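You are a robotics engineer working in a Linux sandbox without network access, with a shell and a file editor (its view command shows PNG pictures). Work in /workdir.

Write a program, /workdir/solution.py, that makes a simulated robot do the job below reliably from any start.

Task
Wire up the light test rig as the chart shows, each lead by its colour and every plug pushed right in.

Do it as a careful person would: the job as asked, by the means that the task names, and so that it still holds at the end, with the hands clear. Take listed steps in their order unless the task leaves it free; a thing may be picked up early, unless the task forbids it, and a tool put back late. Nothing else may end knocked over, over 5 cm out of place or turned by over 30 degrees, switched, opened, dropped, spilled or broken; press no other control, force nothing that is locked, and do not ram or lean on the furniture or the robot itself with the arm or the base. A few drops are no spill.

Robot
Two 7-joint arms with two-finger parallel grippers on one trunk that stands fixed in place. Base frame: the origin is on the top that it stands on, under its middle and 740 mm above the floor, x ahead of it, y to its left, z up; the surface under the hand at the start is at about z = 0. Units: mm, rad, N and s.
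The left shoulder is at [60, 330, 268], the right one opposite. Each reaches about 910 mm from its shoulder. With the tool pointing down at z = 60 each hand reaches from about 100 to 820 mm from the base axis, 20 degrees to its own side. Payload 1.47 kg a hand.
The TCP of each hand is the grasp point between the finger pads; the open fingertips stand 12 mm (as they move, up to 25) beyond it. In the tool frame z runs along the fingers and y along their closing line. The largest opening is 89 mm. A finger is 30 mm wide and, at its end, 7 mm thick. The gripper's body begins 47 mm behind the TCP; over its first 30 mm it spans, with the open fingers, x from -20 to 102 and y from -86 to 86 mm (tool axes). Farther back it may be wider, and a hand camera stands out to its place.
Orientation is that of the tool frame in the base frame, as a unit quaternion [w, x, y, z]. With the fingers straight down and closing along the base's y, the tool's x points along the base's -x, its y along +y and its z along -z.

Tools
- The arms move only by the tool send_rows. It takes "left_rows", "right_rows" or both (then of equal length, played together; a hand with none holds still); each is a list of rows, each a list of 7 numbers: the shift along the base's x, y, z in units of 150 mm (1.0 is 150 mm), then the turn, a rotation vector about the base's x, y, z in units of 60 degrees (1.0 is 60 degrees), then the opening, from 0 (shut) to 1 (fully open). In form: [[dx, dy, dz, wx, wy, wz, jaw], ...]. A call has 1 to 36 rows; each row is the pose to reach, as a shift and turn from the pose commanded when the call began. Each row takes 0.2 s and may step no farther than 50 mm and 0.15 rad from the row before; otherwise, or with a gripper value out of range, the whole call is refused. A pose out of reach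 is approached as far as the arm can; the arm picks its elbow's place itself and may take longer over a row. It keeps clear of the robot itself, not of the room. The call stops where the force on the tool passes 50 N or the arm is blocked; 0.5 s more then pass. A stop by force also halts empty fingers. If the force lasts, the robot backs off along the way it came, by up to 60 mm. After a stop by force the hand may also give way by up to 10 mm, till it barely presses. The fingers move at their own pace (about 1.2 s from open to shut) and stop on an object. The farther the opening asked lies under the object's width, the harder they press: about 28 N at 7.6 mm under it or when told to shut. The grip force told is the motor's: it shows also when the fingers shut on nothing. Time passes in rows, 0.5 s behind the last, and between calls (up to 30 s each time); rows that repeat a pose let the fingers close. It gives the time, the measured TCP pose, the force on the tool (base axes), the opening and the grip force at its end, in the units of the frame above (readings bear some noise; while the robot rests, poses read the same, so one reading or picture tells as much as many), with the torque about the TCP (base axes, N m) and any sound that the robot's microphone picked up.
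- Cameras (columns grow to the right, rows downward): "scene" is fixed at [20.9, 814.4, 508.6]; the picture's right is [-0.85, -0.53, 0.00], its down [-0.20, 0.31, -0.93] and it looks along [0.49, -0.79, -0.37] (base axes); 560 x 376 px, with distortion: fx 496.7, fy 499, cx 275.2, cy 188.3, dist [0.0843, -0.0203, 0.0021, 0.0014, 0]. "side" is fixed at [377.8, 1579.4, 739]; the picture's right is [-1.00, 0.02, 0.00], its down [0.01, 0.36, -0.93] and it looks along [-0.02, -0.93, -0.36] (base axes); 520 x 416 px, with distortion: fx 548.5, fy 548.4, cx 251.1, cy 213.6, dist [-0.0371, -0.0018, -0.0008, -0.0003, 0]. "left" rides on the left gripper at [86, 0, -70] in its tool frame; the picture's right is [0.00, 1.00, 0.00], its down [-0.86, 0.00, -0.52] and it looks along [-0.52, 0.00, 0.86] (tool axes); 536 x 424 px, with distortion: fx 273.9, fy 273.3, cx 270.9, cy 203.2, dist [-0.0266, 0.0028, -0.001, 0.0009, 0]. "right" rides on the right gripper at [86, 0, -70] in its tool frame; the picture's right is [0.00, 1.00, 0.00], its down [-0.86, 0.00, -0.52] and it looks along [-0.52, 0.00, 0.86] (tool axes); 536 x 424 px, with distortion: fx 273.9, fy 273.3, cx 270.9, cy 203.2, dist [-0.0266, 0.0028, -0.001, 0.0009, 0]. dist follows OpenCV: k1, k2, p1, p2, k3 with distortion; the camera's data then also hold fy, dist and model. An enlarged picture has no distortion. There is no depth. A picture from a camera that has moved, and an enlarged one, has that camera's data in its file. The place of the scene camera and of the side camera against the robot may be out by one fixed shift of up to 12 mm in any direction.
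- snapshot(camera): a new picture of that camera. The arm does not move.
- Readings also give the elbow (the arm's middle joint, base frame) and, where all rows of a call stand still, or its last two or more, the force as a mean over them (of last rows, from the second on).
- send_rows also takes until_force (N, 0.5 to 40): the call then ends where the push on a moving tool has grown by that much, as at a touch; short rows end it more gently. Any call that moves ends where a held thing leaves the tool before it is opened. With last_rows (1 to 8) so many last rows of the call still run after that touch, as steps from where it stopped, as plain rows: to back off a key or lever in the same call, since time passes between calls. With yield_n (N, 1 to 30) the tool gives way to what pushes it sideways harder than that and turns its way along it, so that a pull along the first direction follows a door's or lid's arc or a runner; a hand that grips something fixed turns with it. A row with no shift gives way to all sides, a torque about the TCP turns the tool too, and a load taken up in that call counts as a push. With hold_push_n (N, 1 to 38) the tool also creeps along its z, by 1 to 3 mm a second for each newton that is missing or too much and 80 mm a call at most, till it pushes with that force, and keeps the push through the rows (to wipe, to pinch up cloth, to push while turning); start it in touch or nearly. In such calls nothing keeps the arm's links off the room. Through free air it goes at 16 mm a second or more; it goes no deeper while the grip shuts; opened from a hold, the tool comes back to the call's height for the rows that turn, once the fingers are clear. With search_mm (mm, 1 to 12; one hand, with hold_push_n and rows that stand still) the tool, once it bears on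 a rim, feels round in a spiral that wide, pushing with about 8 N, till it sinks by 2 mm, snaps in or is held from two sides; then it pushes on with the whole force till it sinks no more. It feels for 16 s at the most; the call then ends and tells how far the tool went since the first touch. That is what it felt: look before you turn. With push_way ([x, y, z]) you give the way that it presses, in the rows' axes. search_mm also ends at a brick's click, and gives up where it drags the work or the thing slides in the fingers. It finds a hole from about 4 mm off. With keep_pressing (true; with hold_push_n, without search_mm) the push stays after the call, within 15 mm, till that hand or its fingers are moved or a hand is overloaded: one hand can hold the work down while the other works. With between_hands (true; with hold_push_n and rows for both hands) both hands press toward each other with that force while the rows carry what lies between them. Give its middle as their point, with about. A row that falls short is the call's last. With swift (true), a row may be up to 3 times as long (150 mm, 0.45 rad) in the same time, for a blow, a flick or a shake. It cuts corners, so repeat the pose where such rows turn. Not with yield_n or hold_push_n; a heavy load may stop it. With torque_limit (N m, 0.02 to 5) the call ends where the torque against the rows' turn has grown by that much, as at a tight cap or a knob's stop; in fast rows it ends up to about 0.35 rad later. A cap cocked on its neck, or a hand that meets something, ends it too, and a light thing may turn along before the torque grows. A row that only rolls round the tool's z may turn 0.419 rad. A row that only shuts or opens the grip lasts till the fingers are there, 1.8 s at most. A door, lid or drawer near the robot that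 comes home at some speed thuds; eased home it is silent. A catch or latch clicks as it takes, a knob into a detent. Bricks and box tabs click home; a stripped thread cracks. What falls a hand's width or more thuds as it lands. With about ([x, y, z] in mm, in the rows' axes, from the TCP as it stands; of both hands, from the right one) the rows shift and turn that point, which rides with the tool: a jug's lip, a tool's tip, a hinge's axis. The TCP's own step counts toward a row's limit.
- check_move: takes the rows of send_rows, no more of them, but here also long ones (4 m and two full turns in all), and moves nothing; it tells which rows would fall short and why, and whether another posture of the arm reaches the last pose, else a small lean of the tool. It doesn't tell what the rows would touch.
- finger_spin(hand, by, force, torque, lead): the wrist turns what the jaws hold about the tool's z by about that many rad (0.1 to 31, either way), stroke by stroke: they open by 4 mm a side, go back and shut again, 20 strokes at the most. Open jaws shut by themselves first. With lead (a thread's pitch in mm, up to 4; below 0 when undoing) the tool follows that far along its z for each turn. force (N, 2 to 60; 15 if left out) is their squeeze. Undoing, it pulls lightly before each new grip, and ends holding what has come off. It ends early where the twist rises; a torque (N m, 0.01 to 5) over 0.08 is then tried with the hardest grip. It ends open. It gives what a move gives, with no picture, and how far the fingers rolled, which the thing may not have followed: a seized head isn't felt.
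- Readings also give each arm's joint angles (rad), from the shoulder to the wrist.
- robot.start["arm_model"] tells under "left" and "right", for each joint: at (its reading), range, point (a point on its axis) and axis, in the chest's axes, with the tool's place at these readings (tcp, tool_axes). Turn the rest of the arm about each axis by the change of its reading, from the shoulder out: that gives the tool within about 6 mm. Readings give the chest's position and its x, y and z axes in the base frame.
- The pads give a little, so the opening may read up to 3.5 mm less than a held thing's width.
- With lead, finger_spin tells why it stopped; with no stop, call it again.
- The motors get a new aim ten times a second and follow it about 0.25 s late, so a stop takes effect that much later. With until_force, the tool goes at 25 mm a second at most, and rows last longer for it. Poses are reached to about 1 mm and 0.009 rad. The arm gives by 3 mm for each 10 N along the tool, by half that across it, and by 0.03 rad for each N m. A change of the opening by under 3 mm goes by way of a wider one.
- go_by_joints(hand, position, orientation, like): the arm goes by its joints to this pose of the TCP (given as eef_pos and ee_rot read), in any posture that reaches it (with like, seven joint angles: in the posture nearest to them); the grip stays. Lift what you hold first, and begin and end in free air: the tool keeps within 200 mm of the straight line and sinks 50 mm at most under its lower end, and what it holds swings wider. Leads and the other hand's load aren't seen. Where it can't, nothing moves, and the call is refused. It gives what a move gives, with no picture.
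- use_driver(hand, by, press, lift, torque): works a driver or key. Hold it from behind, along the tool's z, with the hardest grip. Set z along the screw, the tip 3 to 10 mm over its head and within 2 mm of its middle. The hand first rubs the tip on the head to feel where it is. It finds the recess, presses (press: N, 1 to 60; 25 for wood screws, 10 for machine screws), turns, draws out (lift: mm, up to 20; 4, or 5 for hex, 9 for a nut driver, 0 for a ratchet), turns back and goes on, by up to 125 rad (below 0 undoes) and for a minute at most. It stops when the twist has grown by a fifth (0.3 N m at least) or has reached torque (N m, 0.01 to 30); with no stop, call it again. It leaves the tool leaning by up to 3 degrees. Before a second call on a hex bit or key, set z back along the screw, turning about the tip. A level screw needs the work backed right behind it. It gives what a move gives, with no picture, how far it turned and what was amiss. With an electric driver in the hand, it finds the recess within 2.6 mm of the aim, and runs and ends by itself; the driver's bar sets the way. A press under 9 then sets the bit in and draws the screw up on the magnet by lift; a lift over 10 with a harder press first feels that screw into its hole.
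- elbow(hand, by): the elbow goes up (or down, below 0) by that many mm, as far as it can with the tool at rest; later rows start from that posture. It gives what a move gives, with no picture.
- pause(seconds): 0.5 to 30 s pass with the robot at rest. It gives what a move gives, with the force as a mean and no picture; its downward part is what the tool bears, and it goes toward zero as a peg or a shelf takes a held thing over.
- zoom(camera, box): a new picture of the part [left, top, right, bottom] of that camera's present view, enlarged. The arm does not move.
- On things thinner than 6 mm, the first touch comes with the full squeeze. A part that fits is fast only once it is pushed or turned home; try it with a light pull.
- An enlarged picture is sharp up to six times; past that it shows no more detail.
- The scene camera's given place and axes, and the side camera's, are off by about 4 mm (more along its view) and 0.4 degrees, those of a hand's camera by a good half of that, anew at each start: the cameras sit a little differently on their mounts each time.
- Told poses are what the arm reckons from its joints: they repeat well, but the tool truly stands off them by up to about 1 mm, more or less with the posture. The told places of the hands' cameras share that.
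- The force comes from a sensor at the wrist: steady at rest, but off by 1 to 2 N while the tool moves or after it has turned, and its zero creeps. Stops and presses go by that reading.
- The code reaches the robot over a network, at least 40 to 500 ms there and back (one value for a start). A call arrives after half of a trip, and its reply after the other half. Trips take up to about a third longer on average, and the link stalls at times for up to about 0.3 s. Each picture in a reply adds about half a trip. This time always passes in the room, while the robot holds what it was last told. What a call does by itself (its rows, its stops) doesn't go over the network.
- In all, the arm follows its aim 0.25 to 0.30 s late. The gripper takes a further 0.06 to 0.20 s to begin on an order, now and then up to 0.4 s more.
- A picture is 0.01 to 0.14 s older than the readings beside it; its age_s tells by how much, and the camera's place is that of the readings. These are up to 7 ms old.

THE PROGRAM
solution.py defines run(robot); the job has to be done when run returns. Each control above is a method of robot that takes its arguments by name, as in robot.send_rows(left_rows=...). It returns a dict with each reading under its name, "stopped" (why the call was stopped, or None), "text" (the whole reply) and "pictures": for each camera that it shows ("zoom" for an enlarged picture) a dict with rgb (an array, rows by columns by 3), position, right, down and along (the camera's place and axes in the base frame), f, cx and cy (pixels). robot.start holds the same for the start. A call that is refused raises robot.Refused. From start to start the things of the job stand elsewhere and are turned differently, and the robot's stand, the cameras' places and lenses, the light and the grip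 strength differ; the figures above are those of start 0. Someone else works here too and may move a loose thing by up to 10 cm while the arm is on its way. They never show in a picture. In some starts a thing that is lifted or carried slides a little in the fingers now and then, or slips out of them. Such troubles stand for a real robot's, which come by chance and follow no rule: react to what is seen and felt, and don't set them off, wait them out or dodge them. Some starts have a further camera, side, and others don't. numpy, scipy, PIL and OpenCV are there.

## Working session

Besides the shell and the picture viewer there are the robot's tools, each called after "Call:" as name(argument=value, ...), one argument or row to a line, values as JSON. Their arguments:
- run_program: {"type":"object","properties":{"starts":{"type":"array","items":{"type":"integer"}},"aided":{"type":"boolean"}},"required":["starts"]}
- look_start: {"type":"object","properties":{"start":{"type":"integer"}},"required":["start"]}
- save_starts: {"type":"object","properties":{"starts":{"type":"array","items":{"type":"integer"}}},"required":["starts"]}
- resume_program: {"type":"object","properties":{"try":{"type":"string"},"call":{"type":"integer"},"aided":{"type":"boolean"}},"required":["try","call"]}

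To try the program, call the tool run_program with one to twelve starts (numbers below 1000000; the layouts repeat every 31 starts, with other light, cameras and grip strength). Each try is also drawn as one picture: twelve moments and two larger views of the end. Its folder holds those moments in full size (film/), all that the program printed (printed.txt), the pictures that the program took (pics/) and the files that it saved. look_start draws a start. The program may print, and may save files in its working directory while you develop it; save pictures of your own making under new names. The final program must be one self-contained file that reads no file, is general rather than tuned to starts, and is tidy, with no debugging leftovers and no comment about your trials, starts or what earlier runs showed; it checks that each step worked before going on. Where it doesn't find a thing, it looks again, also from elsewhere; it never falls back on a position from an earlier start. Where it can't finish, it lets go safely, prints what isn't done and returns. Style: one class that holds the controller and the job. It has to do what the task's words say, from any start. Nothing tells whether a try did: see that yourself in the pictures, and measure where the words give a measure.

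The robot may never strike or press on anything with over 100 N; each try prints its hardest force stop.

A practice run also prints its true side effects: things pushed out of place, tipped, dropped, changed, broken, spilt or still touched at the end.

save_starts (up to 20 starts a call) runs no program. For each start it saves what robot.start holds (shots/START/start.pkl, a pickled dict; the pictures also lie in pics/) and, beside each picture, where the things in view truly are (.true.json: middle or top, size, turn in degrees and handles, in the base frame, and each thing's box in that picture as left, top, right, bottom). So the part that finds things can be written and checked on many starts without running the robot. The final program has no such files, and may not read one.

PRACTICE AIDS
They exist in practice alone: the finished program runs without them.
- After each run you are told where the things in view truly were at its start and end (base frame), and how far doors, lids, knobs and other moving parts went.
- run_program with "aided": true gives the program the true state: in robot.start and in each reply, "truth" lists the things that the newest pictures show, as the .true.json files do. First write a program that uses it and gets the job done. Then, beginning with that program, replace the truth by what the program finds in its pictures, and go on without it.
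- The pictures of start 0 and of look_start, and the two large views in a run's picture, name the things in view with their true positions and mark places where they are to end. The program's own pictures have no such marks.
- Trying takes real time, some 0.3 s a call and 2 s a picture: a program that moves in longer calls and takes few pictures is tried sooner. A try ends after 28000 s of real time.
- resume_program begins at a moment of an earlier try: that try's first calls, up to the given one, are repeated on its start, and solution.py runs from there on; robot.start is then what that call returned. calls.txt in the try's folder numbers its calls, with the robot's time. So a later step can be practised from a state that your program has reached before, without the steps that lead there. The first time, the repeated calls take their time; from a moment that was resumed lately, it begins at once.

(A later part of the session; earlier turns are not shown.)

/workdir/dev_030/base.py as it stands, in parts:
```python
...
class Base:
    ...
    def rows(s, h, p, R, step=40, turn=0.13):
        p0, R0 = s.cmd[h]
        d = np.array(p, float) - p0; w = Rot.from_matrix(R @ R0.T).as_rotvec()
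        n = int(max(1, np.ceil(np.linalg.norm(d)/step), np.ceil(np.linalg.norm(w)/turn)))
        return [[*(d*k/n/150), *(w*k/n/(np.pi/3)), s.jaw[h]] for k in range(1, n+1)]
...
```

Call:
run_program(
  starts=[16,17,18,19,20,21,22,23,24,25,26,27],
)

```text
start 16: the program ran to its end; ended at 670 s after 319 calls; force stops 0; side effects: none; picture: runs/032_start16/film.png
truly, at the start (base frame, mm): red lead middle [196.0, -225.0, 3.0]; red plug middle [232.0, -124.0, 7.0], turned 152.0 degrees; red plug middle [267.0, -144.0, 7.0], turned -30.0 degrees; yellow lead middle [411.0, 124.0, 3.0]; yellow plug middle [360.0, 35.0, 7.0], turned -30.0 degrees; yellow plug middle [395.0, 15.0, 7.0], turned -25.0 degrees; blue lead middle [304.0, -163.0, 3.0]; blue plug middle [269.0, -56.0, 7.0], turned 177.0 degrees; blue plug middle [309.0, -59.0, 7.0], turned -3.0 degrees; black lead middle [258.0, 295.0, 2.0]; black plug middle [194.0, 142.0, 7.0], turned -3.0 degrees; black plug middle [234.0, 140.0, 7.0], turned -3.0 degrees
truly, at the end (base frame, mm): red lead middle [343.0, 237.0, 24.0]; red plug middle [440.0, 310.0, 43.0], turned -160.0 degrees; red plug middle [440.0, 160.0, 43.0], turned 98.0 degrees; yellow lead middle [361.0, 24.0, 23.0]; yellow plug middle [441.0, 100.0, 42.0], turned -84.0 degrees; yellow plug middle [441.0, -60.0, 43.0], turned 29.0 degrees; blue lead middle [342.0, -247.0, 22.0]; blue plug middle [443.0, -180.0, 42.0], turned -91.0 degrees; blue plug middle [443.0, -290.0, 42.0], turned 53.0 degrees; black lead middle [320.0, -148.0, 19.0]; black plug middle [443.0, -350.0, 42.0], turned 93.0 degrees; black plug middle [443.0, 40.0, 42.0], turned 89.0 degrees

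start 17: the program ran to its end; ended at 684 s after 320 calls; force stops 0; side effects: none; picture: runs/032_start17/film.png
truly, at the start (base frame, mm): red lead middle [201.0, -143.0, 3.0]; red plug middle [227.0, -39.0, 7.0], turned -26.0 degrees; red plug middle [263.0, -56.0, 7.0], turned -25.0 degrees; yellow lead middle [310.0, 343.0, 3.0]; yellow plug middle [301.0, 237.0, 7.0], turned 6.0 degrees; yellow plug middle [341.0, 241.0, 7.0], turned -170.0 degrees; blue lead middle [418.0, -174.0, 3.0]; blue plug middle [385.0, -76.0, 7.0], turned -159.0 degrees; blue plug middle [422.0, -62.0, 7.0], turned 21.0 degrees; black lead middle [250.0, 232.0, 2.0]; black plug middle [208.0, 69.0, 7.0], turned -8.0 degrees; black plug middle [248.0, 64.0, 7.0], turned -8.0 degrees
truly, at the end (base frame, mm): red lead middle [343.0, 286.0, 23.0]; red plug middle [441.0, 360.0, 42.0], turned 95.0 degrees; red plug middle [441.0, 211.0, 42.0], turned 93.0 degrees; yellow lead middle [346.0, 75.0, 22.0]; yellow plug middle [441.0, -10.0, 42.0], turned -92.0 degrees; yellow plug middle [441.0, 150.0, 42.0], turned 74.0 degrees; blue lead middle [351.0, -190.0, 21.0]; blue plug middle [443.0, -240.0, 42.0], turned 92.0 degrees; blue plug middle [443.0, -130.0, 42.0], turned 157.0 degrees; black lead middle [316.0, -106.0, 18.0]; black plug middle [443.0, -300.0, 42.0], turned 94.0 degrees; black plug middle [443.0, 90.0, 42.0], turned 89.0 degrees

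start 18: the program ran to its end; ended at 678 s after 346 calls; force stops 0; side effects: none; picture: runs/032_start18/film.png
truly, at the start (base frame, mm): red lead middle [275.0, -223.0, 3.0]; red plug middle [248.0, -120.0, 7.0], turned -176.0 degrees; red plug middle [288.0, -117.0, 7.0], turned 4.0 degrees; yellow lead middle [271.0, 247.0, 4.0]; yellow plug middle [296.0, 140.0, 7.0], turned -158.0 degrees; yellow plug middle [330.0, 161.0, 7.0], turned -154.0 degrees; blue lead middle [314.0, -58.0, 3.0]; blue plug middle [312.0, 53.0, 7.0], turned 156.0 degrees; blue plug middle [348.0, 37.0, 7.0], turned -24.0 degrees; black lead middle [222.0, 208.0, 3.0]; black plug middle [195.0, 41.0, 7.0], turned -3.0 degrees; black plug middle [237.0, 41.0, 7.0], turned 179.0 degrees; red link plug middle [275.0, 508.0, 26.0], turned -90.0 degrees; cartridge fuse middle [328.0, 504.0, 19.0], turned -90.0 degrees; cartridge fuse middle [373.0, 504.0, 19.0], turned -90.0 degrees
truly, at the end (base frame, mm): red lead middle [345.0, 293.0, 23.0]; red plug middle [441.0, 360.0, 42.0], turned 94.0 degrees; red plug middle [441.0, 210.0, 42.0], turned -91.0 degrees; yellow lead middle [345.0, 72.0, 23.0]; yellow plug middle [441.0, -10.0, 42.0], turned -88.0 degrees; yellow plug middle [441.0, 150.0, 42.0], turned -89.0 degrees; blue lead middle [342.0, -199.0, 23.0]; blue plug middle [443.0, -130.0, 42.0], turned -93.0 degrees; blue plug middle [443.0, -240.0, 42.0], turned 92.0 degrees; black lead middle [318.0, -97.0, 17.0]; black plug middle [443.0, -300.0, 42.0], turned 151.0 degrees; black plug middle [443.0, 90.0, 42.0], turned 89.0 degrees
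Setback: something is in the fingers' way beside the red lead.
Setback: something is in the fingers' way beside the red plug.
Setback: something is in the fingers' way beside the red lead.

start 19: the program ran to its end; ended at 622 s after 307 calls; force stops 0; side effects: none; picture: runs/032_start19/film.png
truly, at the start (base frame, mm): red lead middle [142.0, -100.0, 3.0]; red plug middle [141.0, 7.0, 7.0], turned -11.0 degrees; red plug middle [181.0, 0.0, 7.0], turned -10.0 degrees; yellow lead middle [403.0, 250.0, 3.0]; yellow plug middle [330.0, 176.0, 7.0], turned -36.0 degrees; yellow plug middle [362.0, 152.0, 7.0], turned -36.0 degrees; blue lead middle [365.0, -204.0, 3.0]; blue plug middle [333.0, -100.0, 7.0], turned -172.0 degrees; blue plug middle [373.0, -95.0, 7.0], turned 6.0 degrees; black lead middle [306.0, 246.0, 2.0]; black plug middle [249.0, 88.0, 7.0], turned -13.0 degrees; black plug middle [288.0, 79.0, 7.0], turned -13.0 degrees; red link plug middle [275.0, 458.0, 26.0], turned -90.0 degrees; cartridge fuse middle [329.0, 454.0, 19.0], turned -90.0 degrees; cartridge fuse middle [374.0, 454.0, 19.0], turned -90.0 degrees
truly, at the end (base frame, mm): red lead middle [354.0, 215.0, 27.0]; red plug middle [441.0, 160.0, 42.0], turned -90.0 degrees; red plug middle [441.0, 310.0, 42.0], turned -79.0 degrees; yellow lead middle [345.0, 24.0, 20.0]; yellow plug middle [441.0, -60.0, 42.0], turned -91.0 degrees; yellow plug middle [441.0, 100.0, 42.0], turned 118.0 degrees; blue lead middle [340.0, -237.0, 21.0]; blue plug middle [443.0, -180.0, 42.0], turned -89.0 degrees; blue plug middle [443.0, -290.0, 42.0], turned 26.0 degrees; black lead middle [353.0, -140.0, 20.0]; black plug middle [443.0, 40.0, 42.0],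 turned -91.0 degrees; black plug middle [443.0, -350.0, 42.0], turned 97.0 degrees

start 20: the program ran to its end; ended at 968 s after 421 calls; force stops 0; side effects: none; picture: runs/032_start20/film.png
truly, at the start (base frame, mm): red lead middle [244.0, -148.0, 5.0]; red plug middle [182.0, -62.0, 7.0], turned 23.0 degrees; red plug middle [219.0, -44.0, 7.0], turned 22.0 degrees; yellow lead middle [364.0, 158.0, 3.0]; yellow plug middle [304.0, 77.0, 7.0], turned -36.0 degrees; yellow plug middle [336.0, 54.0, 7.0], turned -36.0 degrees; blue lead middle [274.0, -136.0, 4.0]; blue plug middle [314.0, -36.0, 7.0], turned -41.0 degrees; blue plug middle [348.0, -55.0, 7.0], turned -33.0 degrees; black lead middle [312.0, 314.0, 2.0]; black plug middle [207.0, 182.0, 7.0], turned -32.0 degrees; black plug middle [241.0, 161.0, 7.0], turned -32.0 degrees
truly, at the end (base frame, mm): red lead middle [295.0, 286.0, 22.0]; red plug middle [390.0, 360.0, 42.0], turned -96.0 degrees; red plug middle [390.0, 210.0, 43.0], turned 96.0 degrees; yellow lead middle [313.0, 75.0, 23.0]; yellow plug middle [391.0, 150.0, 42.0], turned 84.0 degrees; yellow plug middle [391.0, -10.0, 42.0], turned 86.0 degrees; blue lead middle [290.0, -184.0, 22.0]; blue plug middle [393.0, -130.0, 42.0], turned -90.0 degrees; blue plug middle [393.0, -240.0, 42.0], turned 85.0 degrees; black lead middle [268.0, -114.0, 17.0]; black plug middle [393.0, -300.0, 42.0], turned -91.0 degrees; black plug middle [393.0, 90.0, 42.0], turned 88.0 degrees
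Setback: something is in the fingers' way beside the black lead.
Setback: something is in the fingers' way beside the black lead.
Setback: the black plug is not where it was seen.
Setback: the black plug is not where it was seen.

start 21: the program ran to its end; ended at 634 s after 293 calls; force stops 0; side effects: none; picture: runs/032_start21/film.png
truly, at the start (base frame, mm): red lead middle [265.0, -158.0, 3.0]; red plug middle [192.0, -80.0, 7.0], turned -147.0 degrees; red plug middle [225.0, -59.0, 7.0], turned 33.0 degrees; yellow lead middle [397.0, 235.0, 3.0]; yellow plug middle [332.0, 150.0, 7.0], turned -27.0 degrees; yellow plug middle [367.0, 132.0, 7.0], turned 163.0 degrees; blue lead middle [343.0, -216.0, 3.0]; blue plug middle [352.0, -107.0, 7.0], turned 166.0 degrees; blue plug middle [390.0, -117.0, 7.0], turned -16.0 degrees; black lead middle [292.0, 271.0, 2.0]; black plug middle [229.0, 115.0, 7.0], turned -16.0 degrees; black plug middle [267.0, 104.0, 7.0], turned -16.0 degrees
truly, at the end (base frame, mm): red lead middle [343.0, 236.0, 23.0]; red plug middle [441.0, 310.0, 42.0], turned -83.0 degrees; red plug middle [441.0, 160.0, 42.0], turned 90.0 degrees; yellow lead middle [345.0, 23.0, 23.0]; yellow plug middle [441.0, -60.0, 42.0], turned -88.0 degrees; yellow plug middle [441.0, 100.0, 42.0], turned 82.0 degrees; blue lead middle [340.0, -236.0, 22.0]; blue plug middle [443.0, -180.0, 42.0], turned -89.0 degrees; blue plug middle [443.0, -290.0, 42.0], turned -76.0 degrees; black lead middle [314.0, -144.0, 19.0]; black plug middle [443.0, -350.0, 42.0], turned 92.0 degrees; black plug middle [443.0, 40.0, 42.0], turned 93.0 degrees

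start 22: the program ran to its end; ended at 950 s after 429 calls; force stops 0; side effects: none; picture: runs/032_start22/film.png
truly, at the start (base frame, mm): red lead middle [385.0, -205.0, 3.0]; red plug middle [328.0, -115.0, 7.0], turned -158.0 degrees; red plug middle [365.0, -100.0, 7.0], turned 21.0 degrees; yellow lead middle [255.0, 104.0, 4.0]; yellow plug middle [298.0, 9.0, 8.0], turned -98.0 degrees; yellow plug middle [338.0, 32.0, 7.0], turned -136.0 degrees; blue lead middle [385.0, -322.0, 3.0]; blue plug middle [319.0, -235.0, 7.0], turned -152.0 degrees; blue plug middle [354.0, -217.0, 7.0], turned 26.0 degrees; black lead middle [244.0, 9.0, 4.0]; black plug middle [209.0, -156.0, 7.0], turned -6.0 degrees; black plug middle [248.0, -159.0, 7.0], turned -6.0 degrees
truly, at the end (base frame, mm): red lead middle [343.0, 136.0, 24.0]; red plug middle [441.0, 210.0, 42.0], turned 95.0 degrees; red plug middle [441.0, 60.0, 43.0], turned 97.0 degrees; yellow lead middle [358.0, -79.0, 24.0]; yellow plug middle [441.0, 0.0, 42.0], turned -85.0 degrees; yellow plug middle [441.0, -160.0, 42.0], turned 75.0 degrees; blue lead middle [370.0, -332.0, 38.0]; blue plug middle [443.0, -280.0, 42.0], turned 90.0 degrees; blue plug middle [443.0, -390.0, 42.0], turned 91.0 degrees; black lead middle [316.0, -255.0, 16.0]; black plug middle [443.0, -450.0, 42.0], turned 105.0 degrees; black plug middle [443.0, -60.0, 42.0], turned 86.0 degrees
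Setback: the fingers did not close on the yellow lead alone.
Setback: the fingers did not close on the yellow lead alone.

start 23: the program ran to its end; ended at 784 s after 354 calls; force stops 0; side effects: none; picture: runs/032_start23/film.png
truly, at the start (base frame, mm): red lead middle [202.0, -268.0, 3.0]; red plug middle [245.0, -170.0, 7.0], turned -35.0 degrees; red plug middle [278.0, -193.0, 7.0], turned -35.0 degrees; yellow lead middle [400.0, 164.0, 3.0]; yellow plug middle [365.0, 64.0, 7.0], turned -9.0 degrees; yellow plug middle [404.0, 58.0, 7.0], turned -179.0 degrees; blue lead middle [376.0, -126.0, 3.0]; blue plug middle [358.0, -18.0, 7.0], turned -180.0 degrees; blue plug middle [398.0, -19.0, 7.0], turned -2.0 degrees; black lead middle [246.0, 273.0, 2.0]; black plug middle [263.0, 106.0, 7.0], turned 12.0 degrees; black plug middle [302.0, 114.0, 7.0], turned 12.0 degrees
truly, at the end (base frame, mm): red lead middle [343.0, 236.0, 24.0]; red plug middle [441.0, 310.0, 42.0], turned 97.0 degrees; red plug middle [441.0, 160.0, 43.0], turned 97.0 degrees; yellow lead middle [358.0, 21.0, 24.0]; yellow plug middle [441.0, 100.0, 43.0], turned 67.0 degrees; yellow plug middle [441.0, -60.0, 42.0], turned 87.0 degrees; blue lead middle [342.0, -231.0, 27.0]; blue plug middle [443.0, -290.0, 42.0], turned -86.0 degrees; blue plug middle [443.0, -180.0, 42.0], turned 90.0 degrees; black lead middle [317.0, -153.0, 22.0]; black plug middle [443.0, -350.0, 42.0], turned 91.0 degrees; black plug middle [443.0, 40.0, 42.0], turned 89.0 degrees
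Setback: something is in the fingers' way beside the black lead.
Setback: something is in the fingers' way beside the black plug.
Setback: something is in the fingers' way beside the black plug.

start 24: the program ran to its end; ended at 884 s after 379 calls; force stops 0; side effects: none; picture: runs/032_start24/film.png
truly, at the start (base frame, mm): red lead middle [293.0, -262.0, 3.0]; red plug middle [236.0, -171.0, 7.0], turned 20.0 degrees; red plug middle [274.0, -156.0, 7.0], turned 21.0 degrees; yellow lead middle [404.0, 213.0, 3.0]; yellow plug middle [357.0, 119.0, 7.0], turned -20.0 degrees; yellow plug middle [395.0, 105.0, 7.0], turned -19.0 degrees; blue lead middle [364.0, -193.0, 3.0]; blue plug middle [318.0, -94.0, 7.0], turned -164.0 degrees; blue plug middle [357.0, -84.0, 7.0], turned 14.0 degrees; black lead middle [332.0, 184.0, 2.0]; black plug middle [270.0, 27.0, 7.0], turned -15.0 degrees; black plug middle [309.0, 17.0, 7.0], turned -15.0 degrees; red link plug middle [275.0, 458.0, 26.0], turned -90.0 degrees; cartridge fuse middle [373.0, 454.0, 19.0], turned -90.0 degrees; cartridge fuse middle [328.0, 454.0, 19.0], turned -90.0 degrees; red link plug middle [225.0, 458.0, 26.0], turned -90.0 degrees
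truly, at the end (base frame, mm): red lead middle [344.0, 234.0, 22.0]; red plug middle [441.0, 310.0, 42.0], turned -89.0 degrees; red plug middle [441.0, 160.0, 42.0], turned 98.0 degrees; yellow lead middle [359.0, 22.0, 22.0]; yellow plug middle [441.0, 100.0, 42.0], turned 55.0 degrees; yellow plug middle [441.0, -60.0, 42.0], turned 87.0 degrees; blue lead middle [340.0, -236.0, 22.0]; blue plug middle [443.0, -180.0, 42.0], turned -91.0 degrees; blue plug middle [443.0, -290.0, 42.0], turned -85.0 degrees; black lead middle [316.0, -153.0, 18.0]; black plug middle [443.0, -350.0, 42.0], turned 98.0 degrees; black plug middle [443.0, 40.0, 42.0], turned 89.0 degrees
Setback: something is in the fingers' way beside the black plug.
Setback: something is in the fingers' way beside the black plug.

start 25: the program ran to its end; ended at 628 s after 332 calls; force stops 0; side effects: none; picture: runs/032_start25/film.png
truly, at the start (base frame, mm): red lead middle [266.0, -336.0, 3.0]; red plug middle [253.0, -227.0, 7.0], turned 3.0 degrees; red plug middle [305.0, -238.0, 11.0], turned 60.0 degrees; yellow lead middle [226.0, 152.0, 5.0]; yellow plug middle [270.0, 56.0, 7.0], turned -138.0 degrees; yellow plug middle [304.0, 77.0, 7.0], turned -134.0 degrees; blue lead middle [285.0, -218.0, 3.0]; blue plug middle [255.0, -113.0, 7.0], turned -175.0 degrees; blue plug middle [296.0, -110.0, 7.0], turned 4.0 degrees; black lead middle [263.0, 148.0, 3.0]; black plug middle [150.0, 25.0, 7.0], turned 146.0 degrees; black plug middle [182.0, -1.0, 7.0], turned -36.0 degrees
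truly, at the end (base frame, mm): red lead middle [293.0, 186.0, 23.0]; red plug middle [391.0, 260.0, 42.0], turned -87.0 degrees; red plug middle [391.0, 110.0, 42.0], turned 95.0 degrees; yellow lead middle [295.0, -29.0, 23.0]; yellow plug middle [391.0, -110.0, 42.0], turned -89.0 degrees; yellow plug middle [391.0, 50.0, 42.0], turned 88.0 degrees; blue lead middle [293.0, -296.0, 33.0]; blue plug middle [393.0, -230.0, 42.0], turned -89.0 degrees; blue plug middle [393.0, -340.0, 42.0], turned -88.0 degrees; black lead middle [289.0, -213.0, 36.0]; black plug middle [393.0, -10.0, 42.0], turned -90.0 degrees; black plug middle [393.0, -400.0, 42.0], turned 90.0 degrees
Setback: the fingers did not close on the black lead alone.
Setback: something is in the fingers' way beside the black lead.
Setback: something is in the fingers' way beside the black lead.

start 26: the program ran to its end; ended at 656 s after 321 calls; force stops 0; side effects: none; picture: runs/032_start26/film.png
truly, at the start (base frame, mm): red lead middle [103.0, -121.0, 3.0]; red plug middle [97.0, -14.0, 7.0], turned -9.0 degrees; red plug middle [136.0, -20.0, 7.0], turned -8.0 degrees; yellow lead middle [362.0, 28.0, 3.0]; yellow plug middle [310.0, -65.0, 7.0], turned -19.0 degrees; yellow plug middle [348.0, -78.0, 7.0], turned 171.0 degrees; blue lead middle [319.0, -279.0, 3.0]; blue plug middle [268.0, -182.0, 7.0], turned -161.0 degrees; blue plug middle [306.0, -170.0, 7.0], turned 17.0 degrees; black lead middle [275.0, 79.0, 2.0]; black plug middle [185.0, -63.0, 7.0], turned -26.0 degrees; black plug middle [221.0, -80.0, 7.0], turned -26.0 degrees; cartridge fuse middle [323.0, 404.0, 19.0], turned -90.0 degrees; cartridge fuse middle [278.0, 404.0, 19.0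], turned -90.0 degrees; red link plug middle [225.0, 408.0, 26.0], turned -90.0 degrees
truly, at the end (base frame, mm): red lead middle [305.0, 166.0, 37.0]; red plug middle [391.0, 110.0, 42.0], turned -90.0 degrees; red plug middle [391.0, 260.0, 42.0], turned -89.0 degrees; yellow lead middle [326.0, -25.0, 31.0]; yellow plug middle [391.0, -110.0, 42.0], turned 76.0 degrees; yellow plug middle [391.0, 50.0, 43.0], turned 58.0 degrees; blue lead middle [294.0, -294.0, 34.0]; blue plug middle [393.0, -230.0, 42.0], turned -88.0 degrees; blue plug middle [393.0, -340.0, 42.0], turned -92.0 degrees; black lead middle [327.0, -174.0, 28.0]; black plug middle [393.0, -10.0, 43.0], turned -85.0 degrees; black plug middle [393.0, -400.0, 42.0], turned -55.0 degrees
Setback: something is in the fingers' way beside the red plug.
Setback: something is in the fingers' way beside the red plug.

start 27: the program ran to its end; ended at 781 s after 333 calls; force stops 0; side effects: none; picture: runs/032_start27/film.png
truly, at the start (base frame, mm): red lead middle [285.0, -141.0, 3.0]; red plug middle [230.0, -49.0, 7.0], turned -159.0 degrees; red plug middle [268.0, -35.0, 7.0], turned 20.0 degrees; yellow lead middle [306.0, 259.0, 4.0]; yellow plug middle [314.0, 151.0, 8.0], turned -69.0 degrees; yellow plug middle [358.0, 166.0, 7.0], turned -162.0 degrees; blue lead middle [366.0, -215.0, 3.0]; blue plug middle [322.0, -115.0, 7.0], turned -165.0 degrees; blue plug middle [361.0, -106.0, 7.0], turned 13.0 degrees; black lead middle [324.0, 300.0, 4.0]; black plug middle [231.0, 158.0, 7.0], turned 153.0 degrees; black plug middle [268.0, 143.0, 7.0], turned -24.0 degrees
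truly, at the end (base frame, mm): red lead middle [344.0, 285.0, 22.0]; red plug middle [441.0, 360.0, 42.0], turned -92.0 degrees; red plug middle [441.0, 210.0, 43.0], turned 100.0 degrees; yellow lead middle [345.0, 72.0, 23.0]; yellow plug middle [441.0, -10.0, 43.0], turned -85.0 degrees; yellow plug middle [441.0, 150.0, 42.0], turned -69.0 degrees; blue lead middle [343.0, -193.0, 35.0]; blue plug middle [443.0, -130.0, 42.0], turned -88.0 degrees; blue plug middle [443.0, -240.0, 42.0], turned 108.0 degrees; black lead middle [312.0, -108.0, 16.0]; black plug middle [443.0, -300.0, 42.0], turned 90.0 degrees; black plug middle [443.0, 90.0, 42.0], turned 87.0 degrees
```

View /workdir/runs/032_start26/film.png

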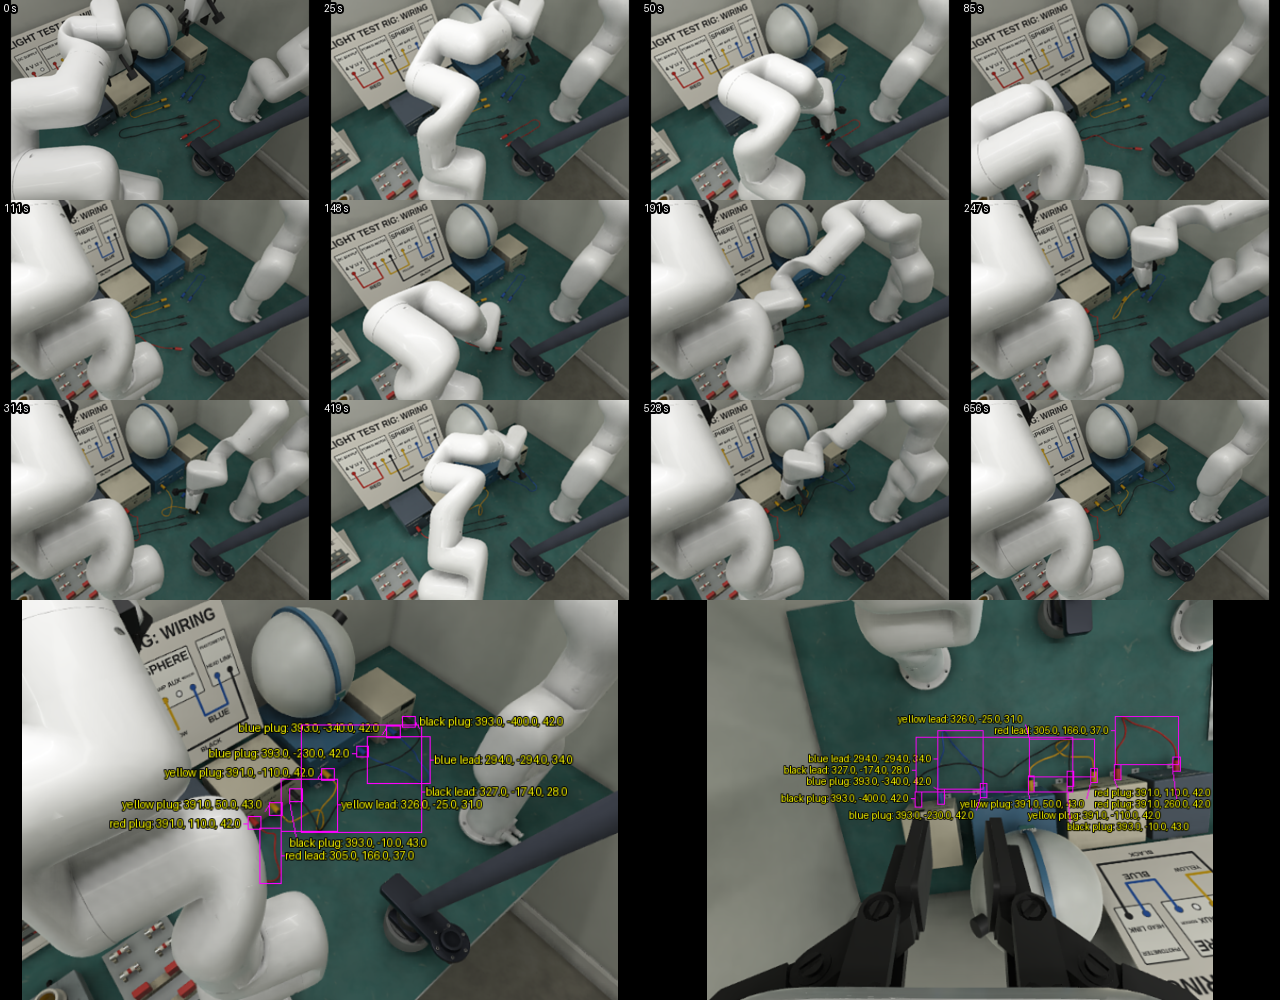

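```bash
cd /workdir && ls runs/032_start26 runs/032_start26/film && ls runs/032_start26/pics | head -40 && head -40 runs/032_start26/calls.txt
```

```text
runs/032_start26:
calls.txt
film
film.png
pics
printed.txt
solution.py

runs/032_start26/film:
00_0s.png
01_25s.png
02_50s.png
03_85s.png
04_111s.png
05_148s.png
06_191s.png
07_247s.png
08_314s.png
09_419s.png
10_528s.png
11_656s.png
000_left.json
000_left.png
000_right.json
000_right.png
000_scene.json
000_scene.png
000_side.json
000_side.png
007_left.json
007_left.png
010_left.json
010_left.png
013_right.json
013_right.png
015_right.json
015_right.png
018_left.json
018_left.png
019_right.json
019_right.png
022_zoom.json
022_zoom.png
023_zoom.json
023_zoom.png
024_zoom.json
024_zoom.png
027_zoom.json
027_zoom.png
028_zoom.json
028_zoom.png
029_zoom.json
029_zoom.png
031_zoom.json
031_zoom.png
036_zoom.json
036_zoom.png
039_zoom.json
039_zoom.png
043_zoom.json
043_zoom.png
1 2.2 s send_rows
2 4.0 s go_by_joints
3 6.0 s send_rows
4 8.0 s go_by_joints
5 9.7 s go_by_joints
6 9.8 s snapshot
7 11.2 s go_by_joints
8 11.3 s snapshot
9 12.7 s go_by_joints
10 14.4 s go_by_joints
11 14.5 s snapshot
12 15.9 s go_by_joints
13 16.0 s snapshot
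14 17.4 s go_by_joints
15 17.6 s snapshot
16 17.8 s snapshot
17 19.4 s go_by_joints
18 21.7 s send_rows
19 21.8 s zoom
20 22.0 s zoom
21 22.2 s zoom
22 24.6 s send_rows
23 24.8 s zoom
24 25.0 s zoom
25 25.2 s zoom
26 27.9 s send_rows
27 28.0 s zoom
28 31.1 s send_rows
29 33.0 s go_by_joints
30 34.1 s go_by_joints
31 34.2 s zoom
32 36.5 s go_by_joints
33 36.6 s zoom
34 43.4 s go_by_joints
35 46.2 s send_rows
36 46.4 s zoom
37 48.0 s send_rows
38 49.7 s send_rows
39 50.8 s send_rows
40 52.3 s send_rows
```

```bash
cd /workdir && cat > tmp/charts.py <<'E'
import glob, json, sys, cv2, numpy as np
run=sys.argv[1]; ims=[]
for d in sorted(glob.glob(f'runs/{run}_start*'), key=lambda d:int(d.split('start')[1])):
    for j in sorted(glob.glob(d+'/pics/*_zoom.json')):
        m=json.load(open(j))
        al=m.get('along'); 
        if al[2]>-0.6 and m['position'][2]>330:
            im=cv2.imread(j[:-4]+'png')[90:340]; cv2.putText(im,d.split('start')[1],(5,25),0,0.9,(0,0,255),2); ims.append(im); break
while len(ims)%3: ims.append(0*ims[0])
cv2.imwrite('tmp/a.png',np.vstack([np.hstack(ims[i:i+3]) for i in range(0,len(ims),3)])); print(len(ims))
E
python3 tmp/charts.py 032
```

```text
12
```

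View /workdir/tmp/a.png

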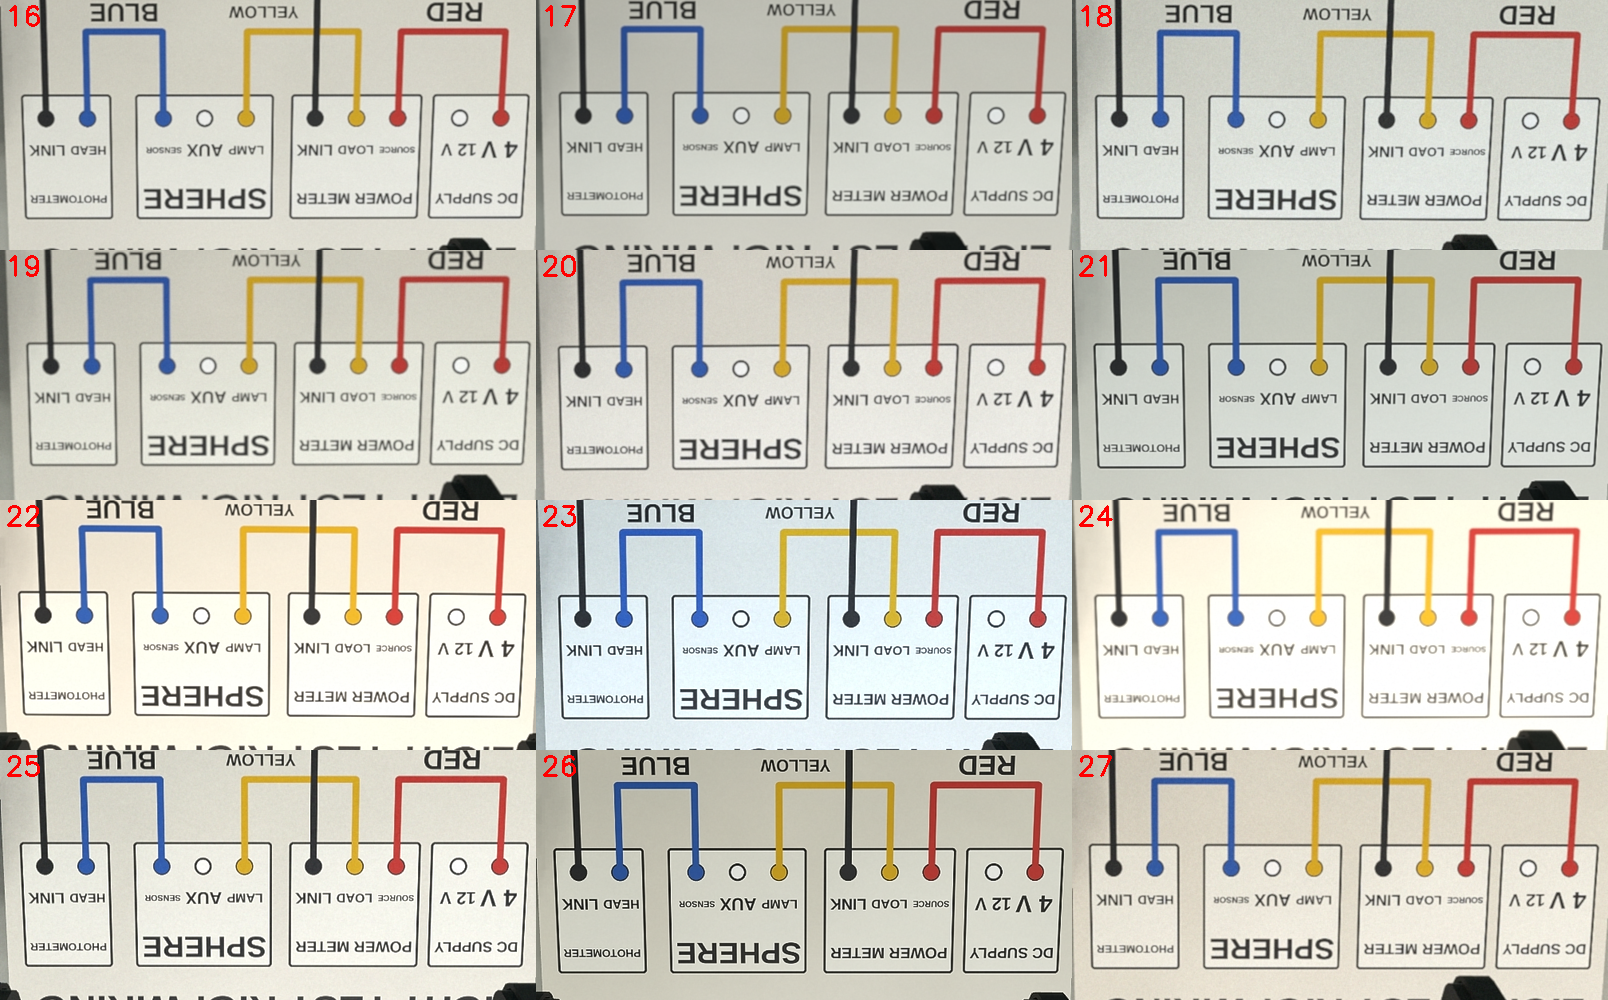

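```bash
cd /workdir && cat > tmp/panels.py <<'E'
import glob, json, sys, cv2, numpy as np
run=sys.argv[1]; geo=eval(sys.argv[2]); rows=[]
for s,(fx,sh) in geo.items():
    d=f'runs/{run}_start{s}'
    ys=sh+np.arange(360,-400,-0.4); zs=np.arange(85,28,-0.4)
    P=np.stack(np.broadcast_arrays(fx*1.0,ys[None,:],zs[:,None]),-1)
    out=np.zeros(P.shape[:2]+(3,),np.uint8); best=np.full(P.shape[:2],1e9)
    for j in sorted(glob.glob(d+'/pics/*_zoom.json'))[:6]:
        m=json.load(open(j)); im=cv2.imread(j[:-4]+'png')
        q=(P-m['position'])@np.array([m['right'],m['down'],m['along']]).T
        u=(q[...,:2]/q[...,2:]*m['f']+[m['cx'],m['cy']]).astype(np.float32)
        ok=(u[...,0]>0)&(u[...,0]<im.shape[1]-1)&(u[...,1]>0)&(u[...,1]<im.shape[0]-1)
        dist=np.linalg.norm(q,axis=-1); ok&=dist<best
        out[ok]=cv2.remap(im,u,None,cv2.INTER_LINEAR)[ok]; best[ok]=dist[ok]
    out=(255*(out/255)**0.6).astype(np.uint8); cv2.putText(out,str(s),(5,25),0,0.9,(0,0,255),2); rows.append(out)
cv2.imwrite('tmp/a.png',np.vstack(rows))
E
python3 tmp/panels.py 032 "{16:(455,0),17:(455,50),18:(455,50),19:(455,0),20:(405,50),21:(455,0),22:(455,-100),23:(455,0),24:(455,0),25:(405,-50),26:(405,-50),27:(455,50)}"
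```

```text
(no output)
```

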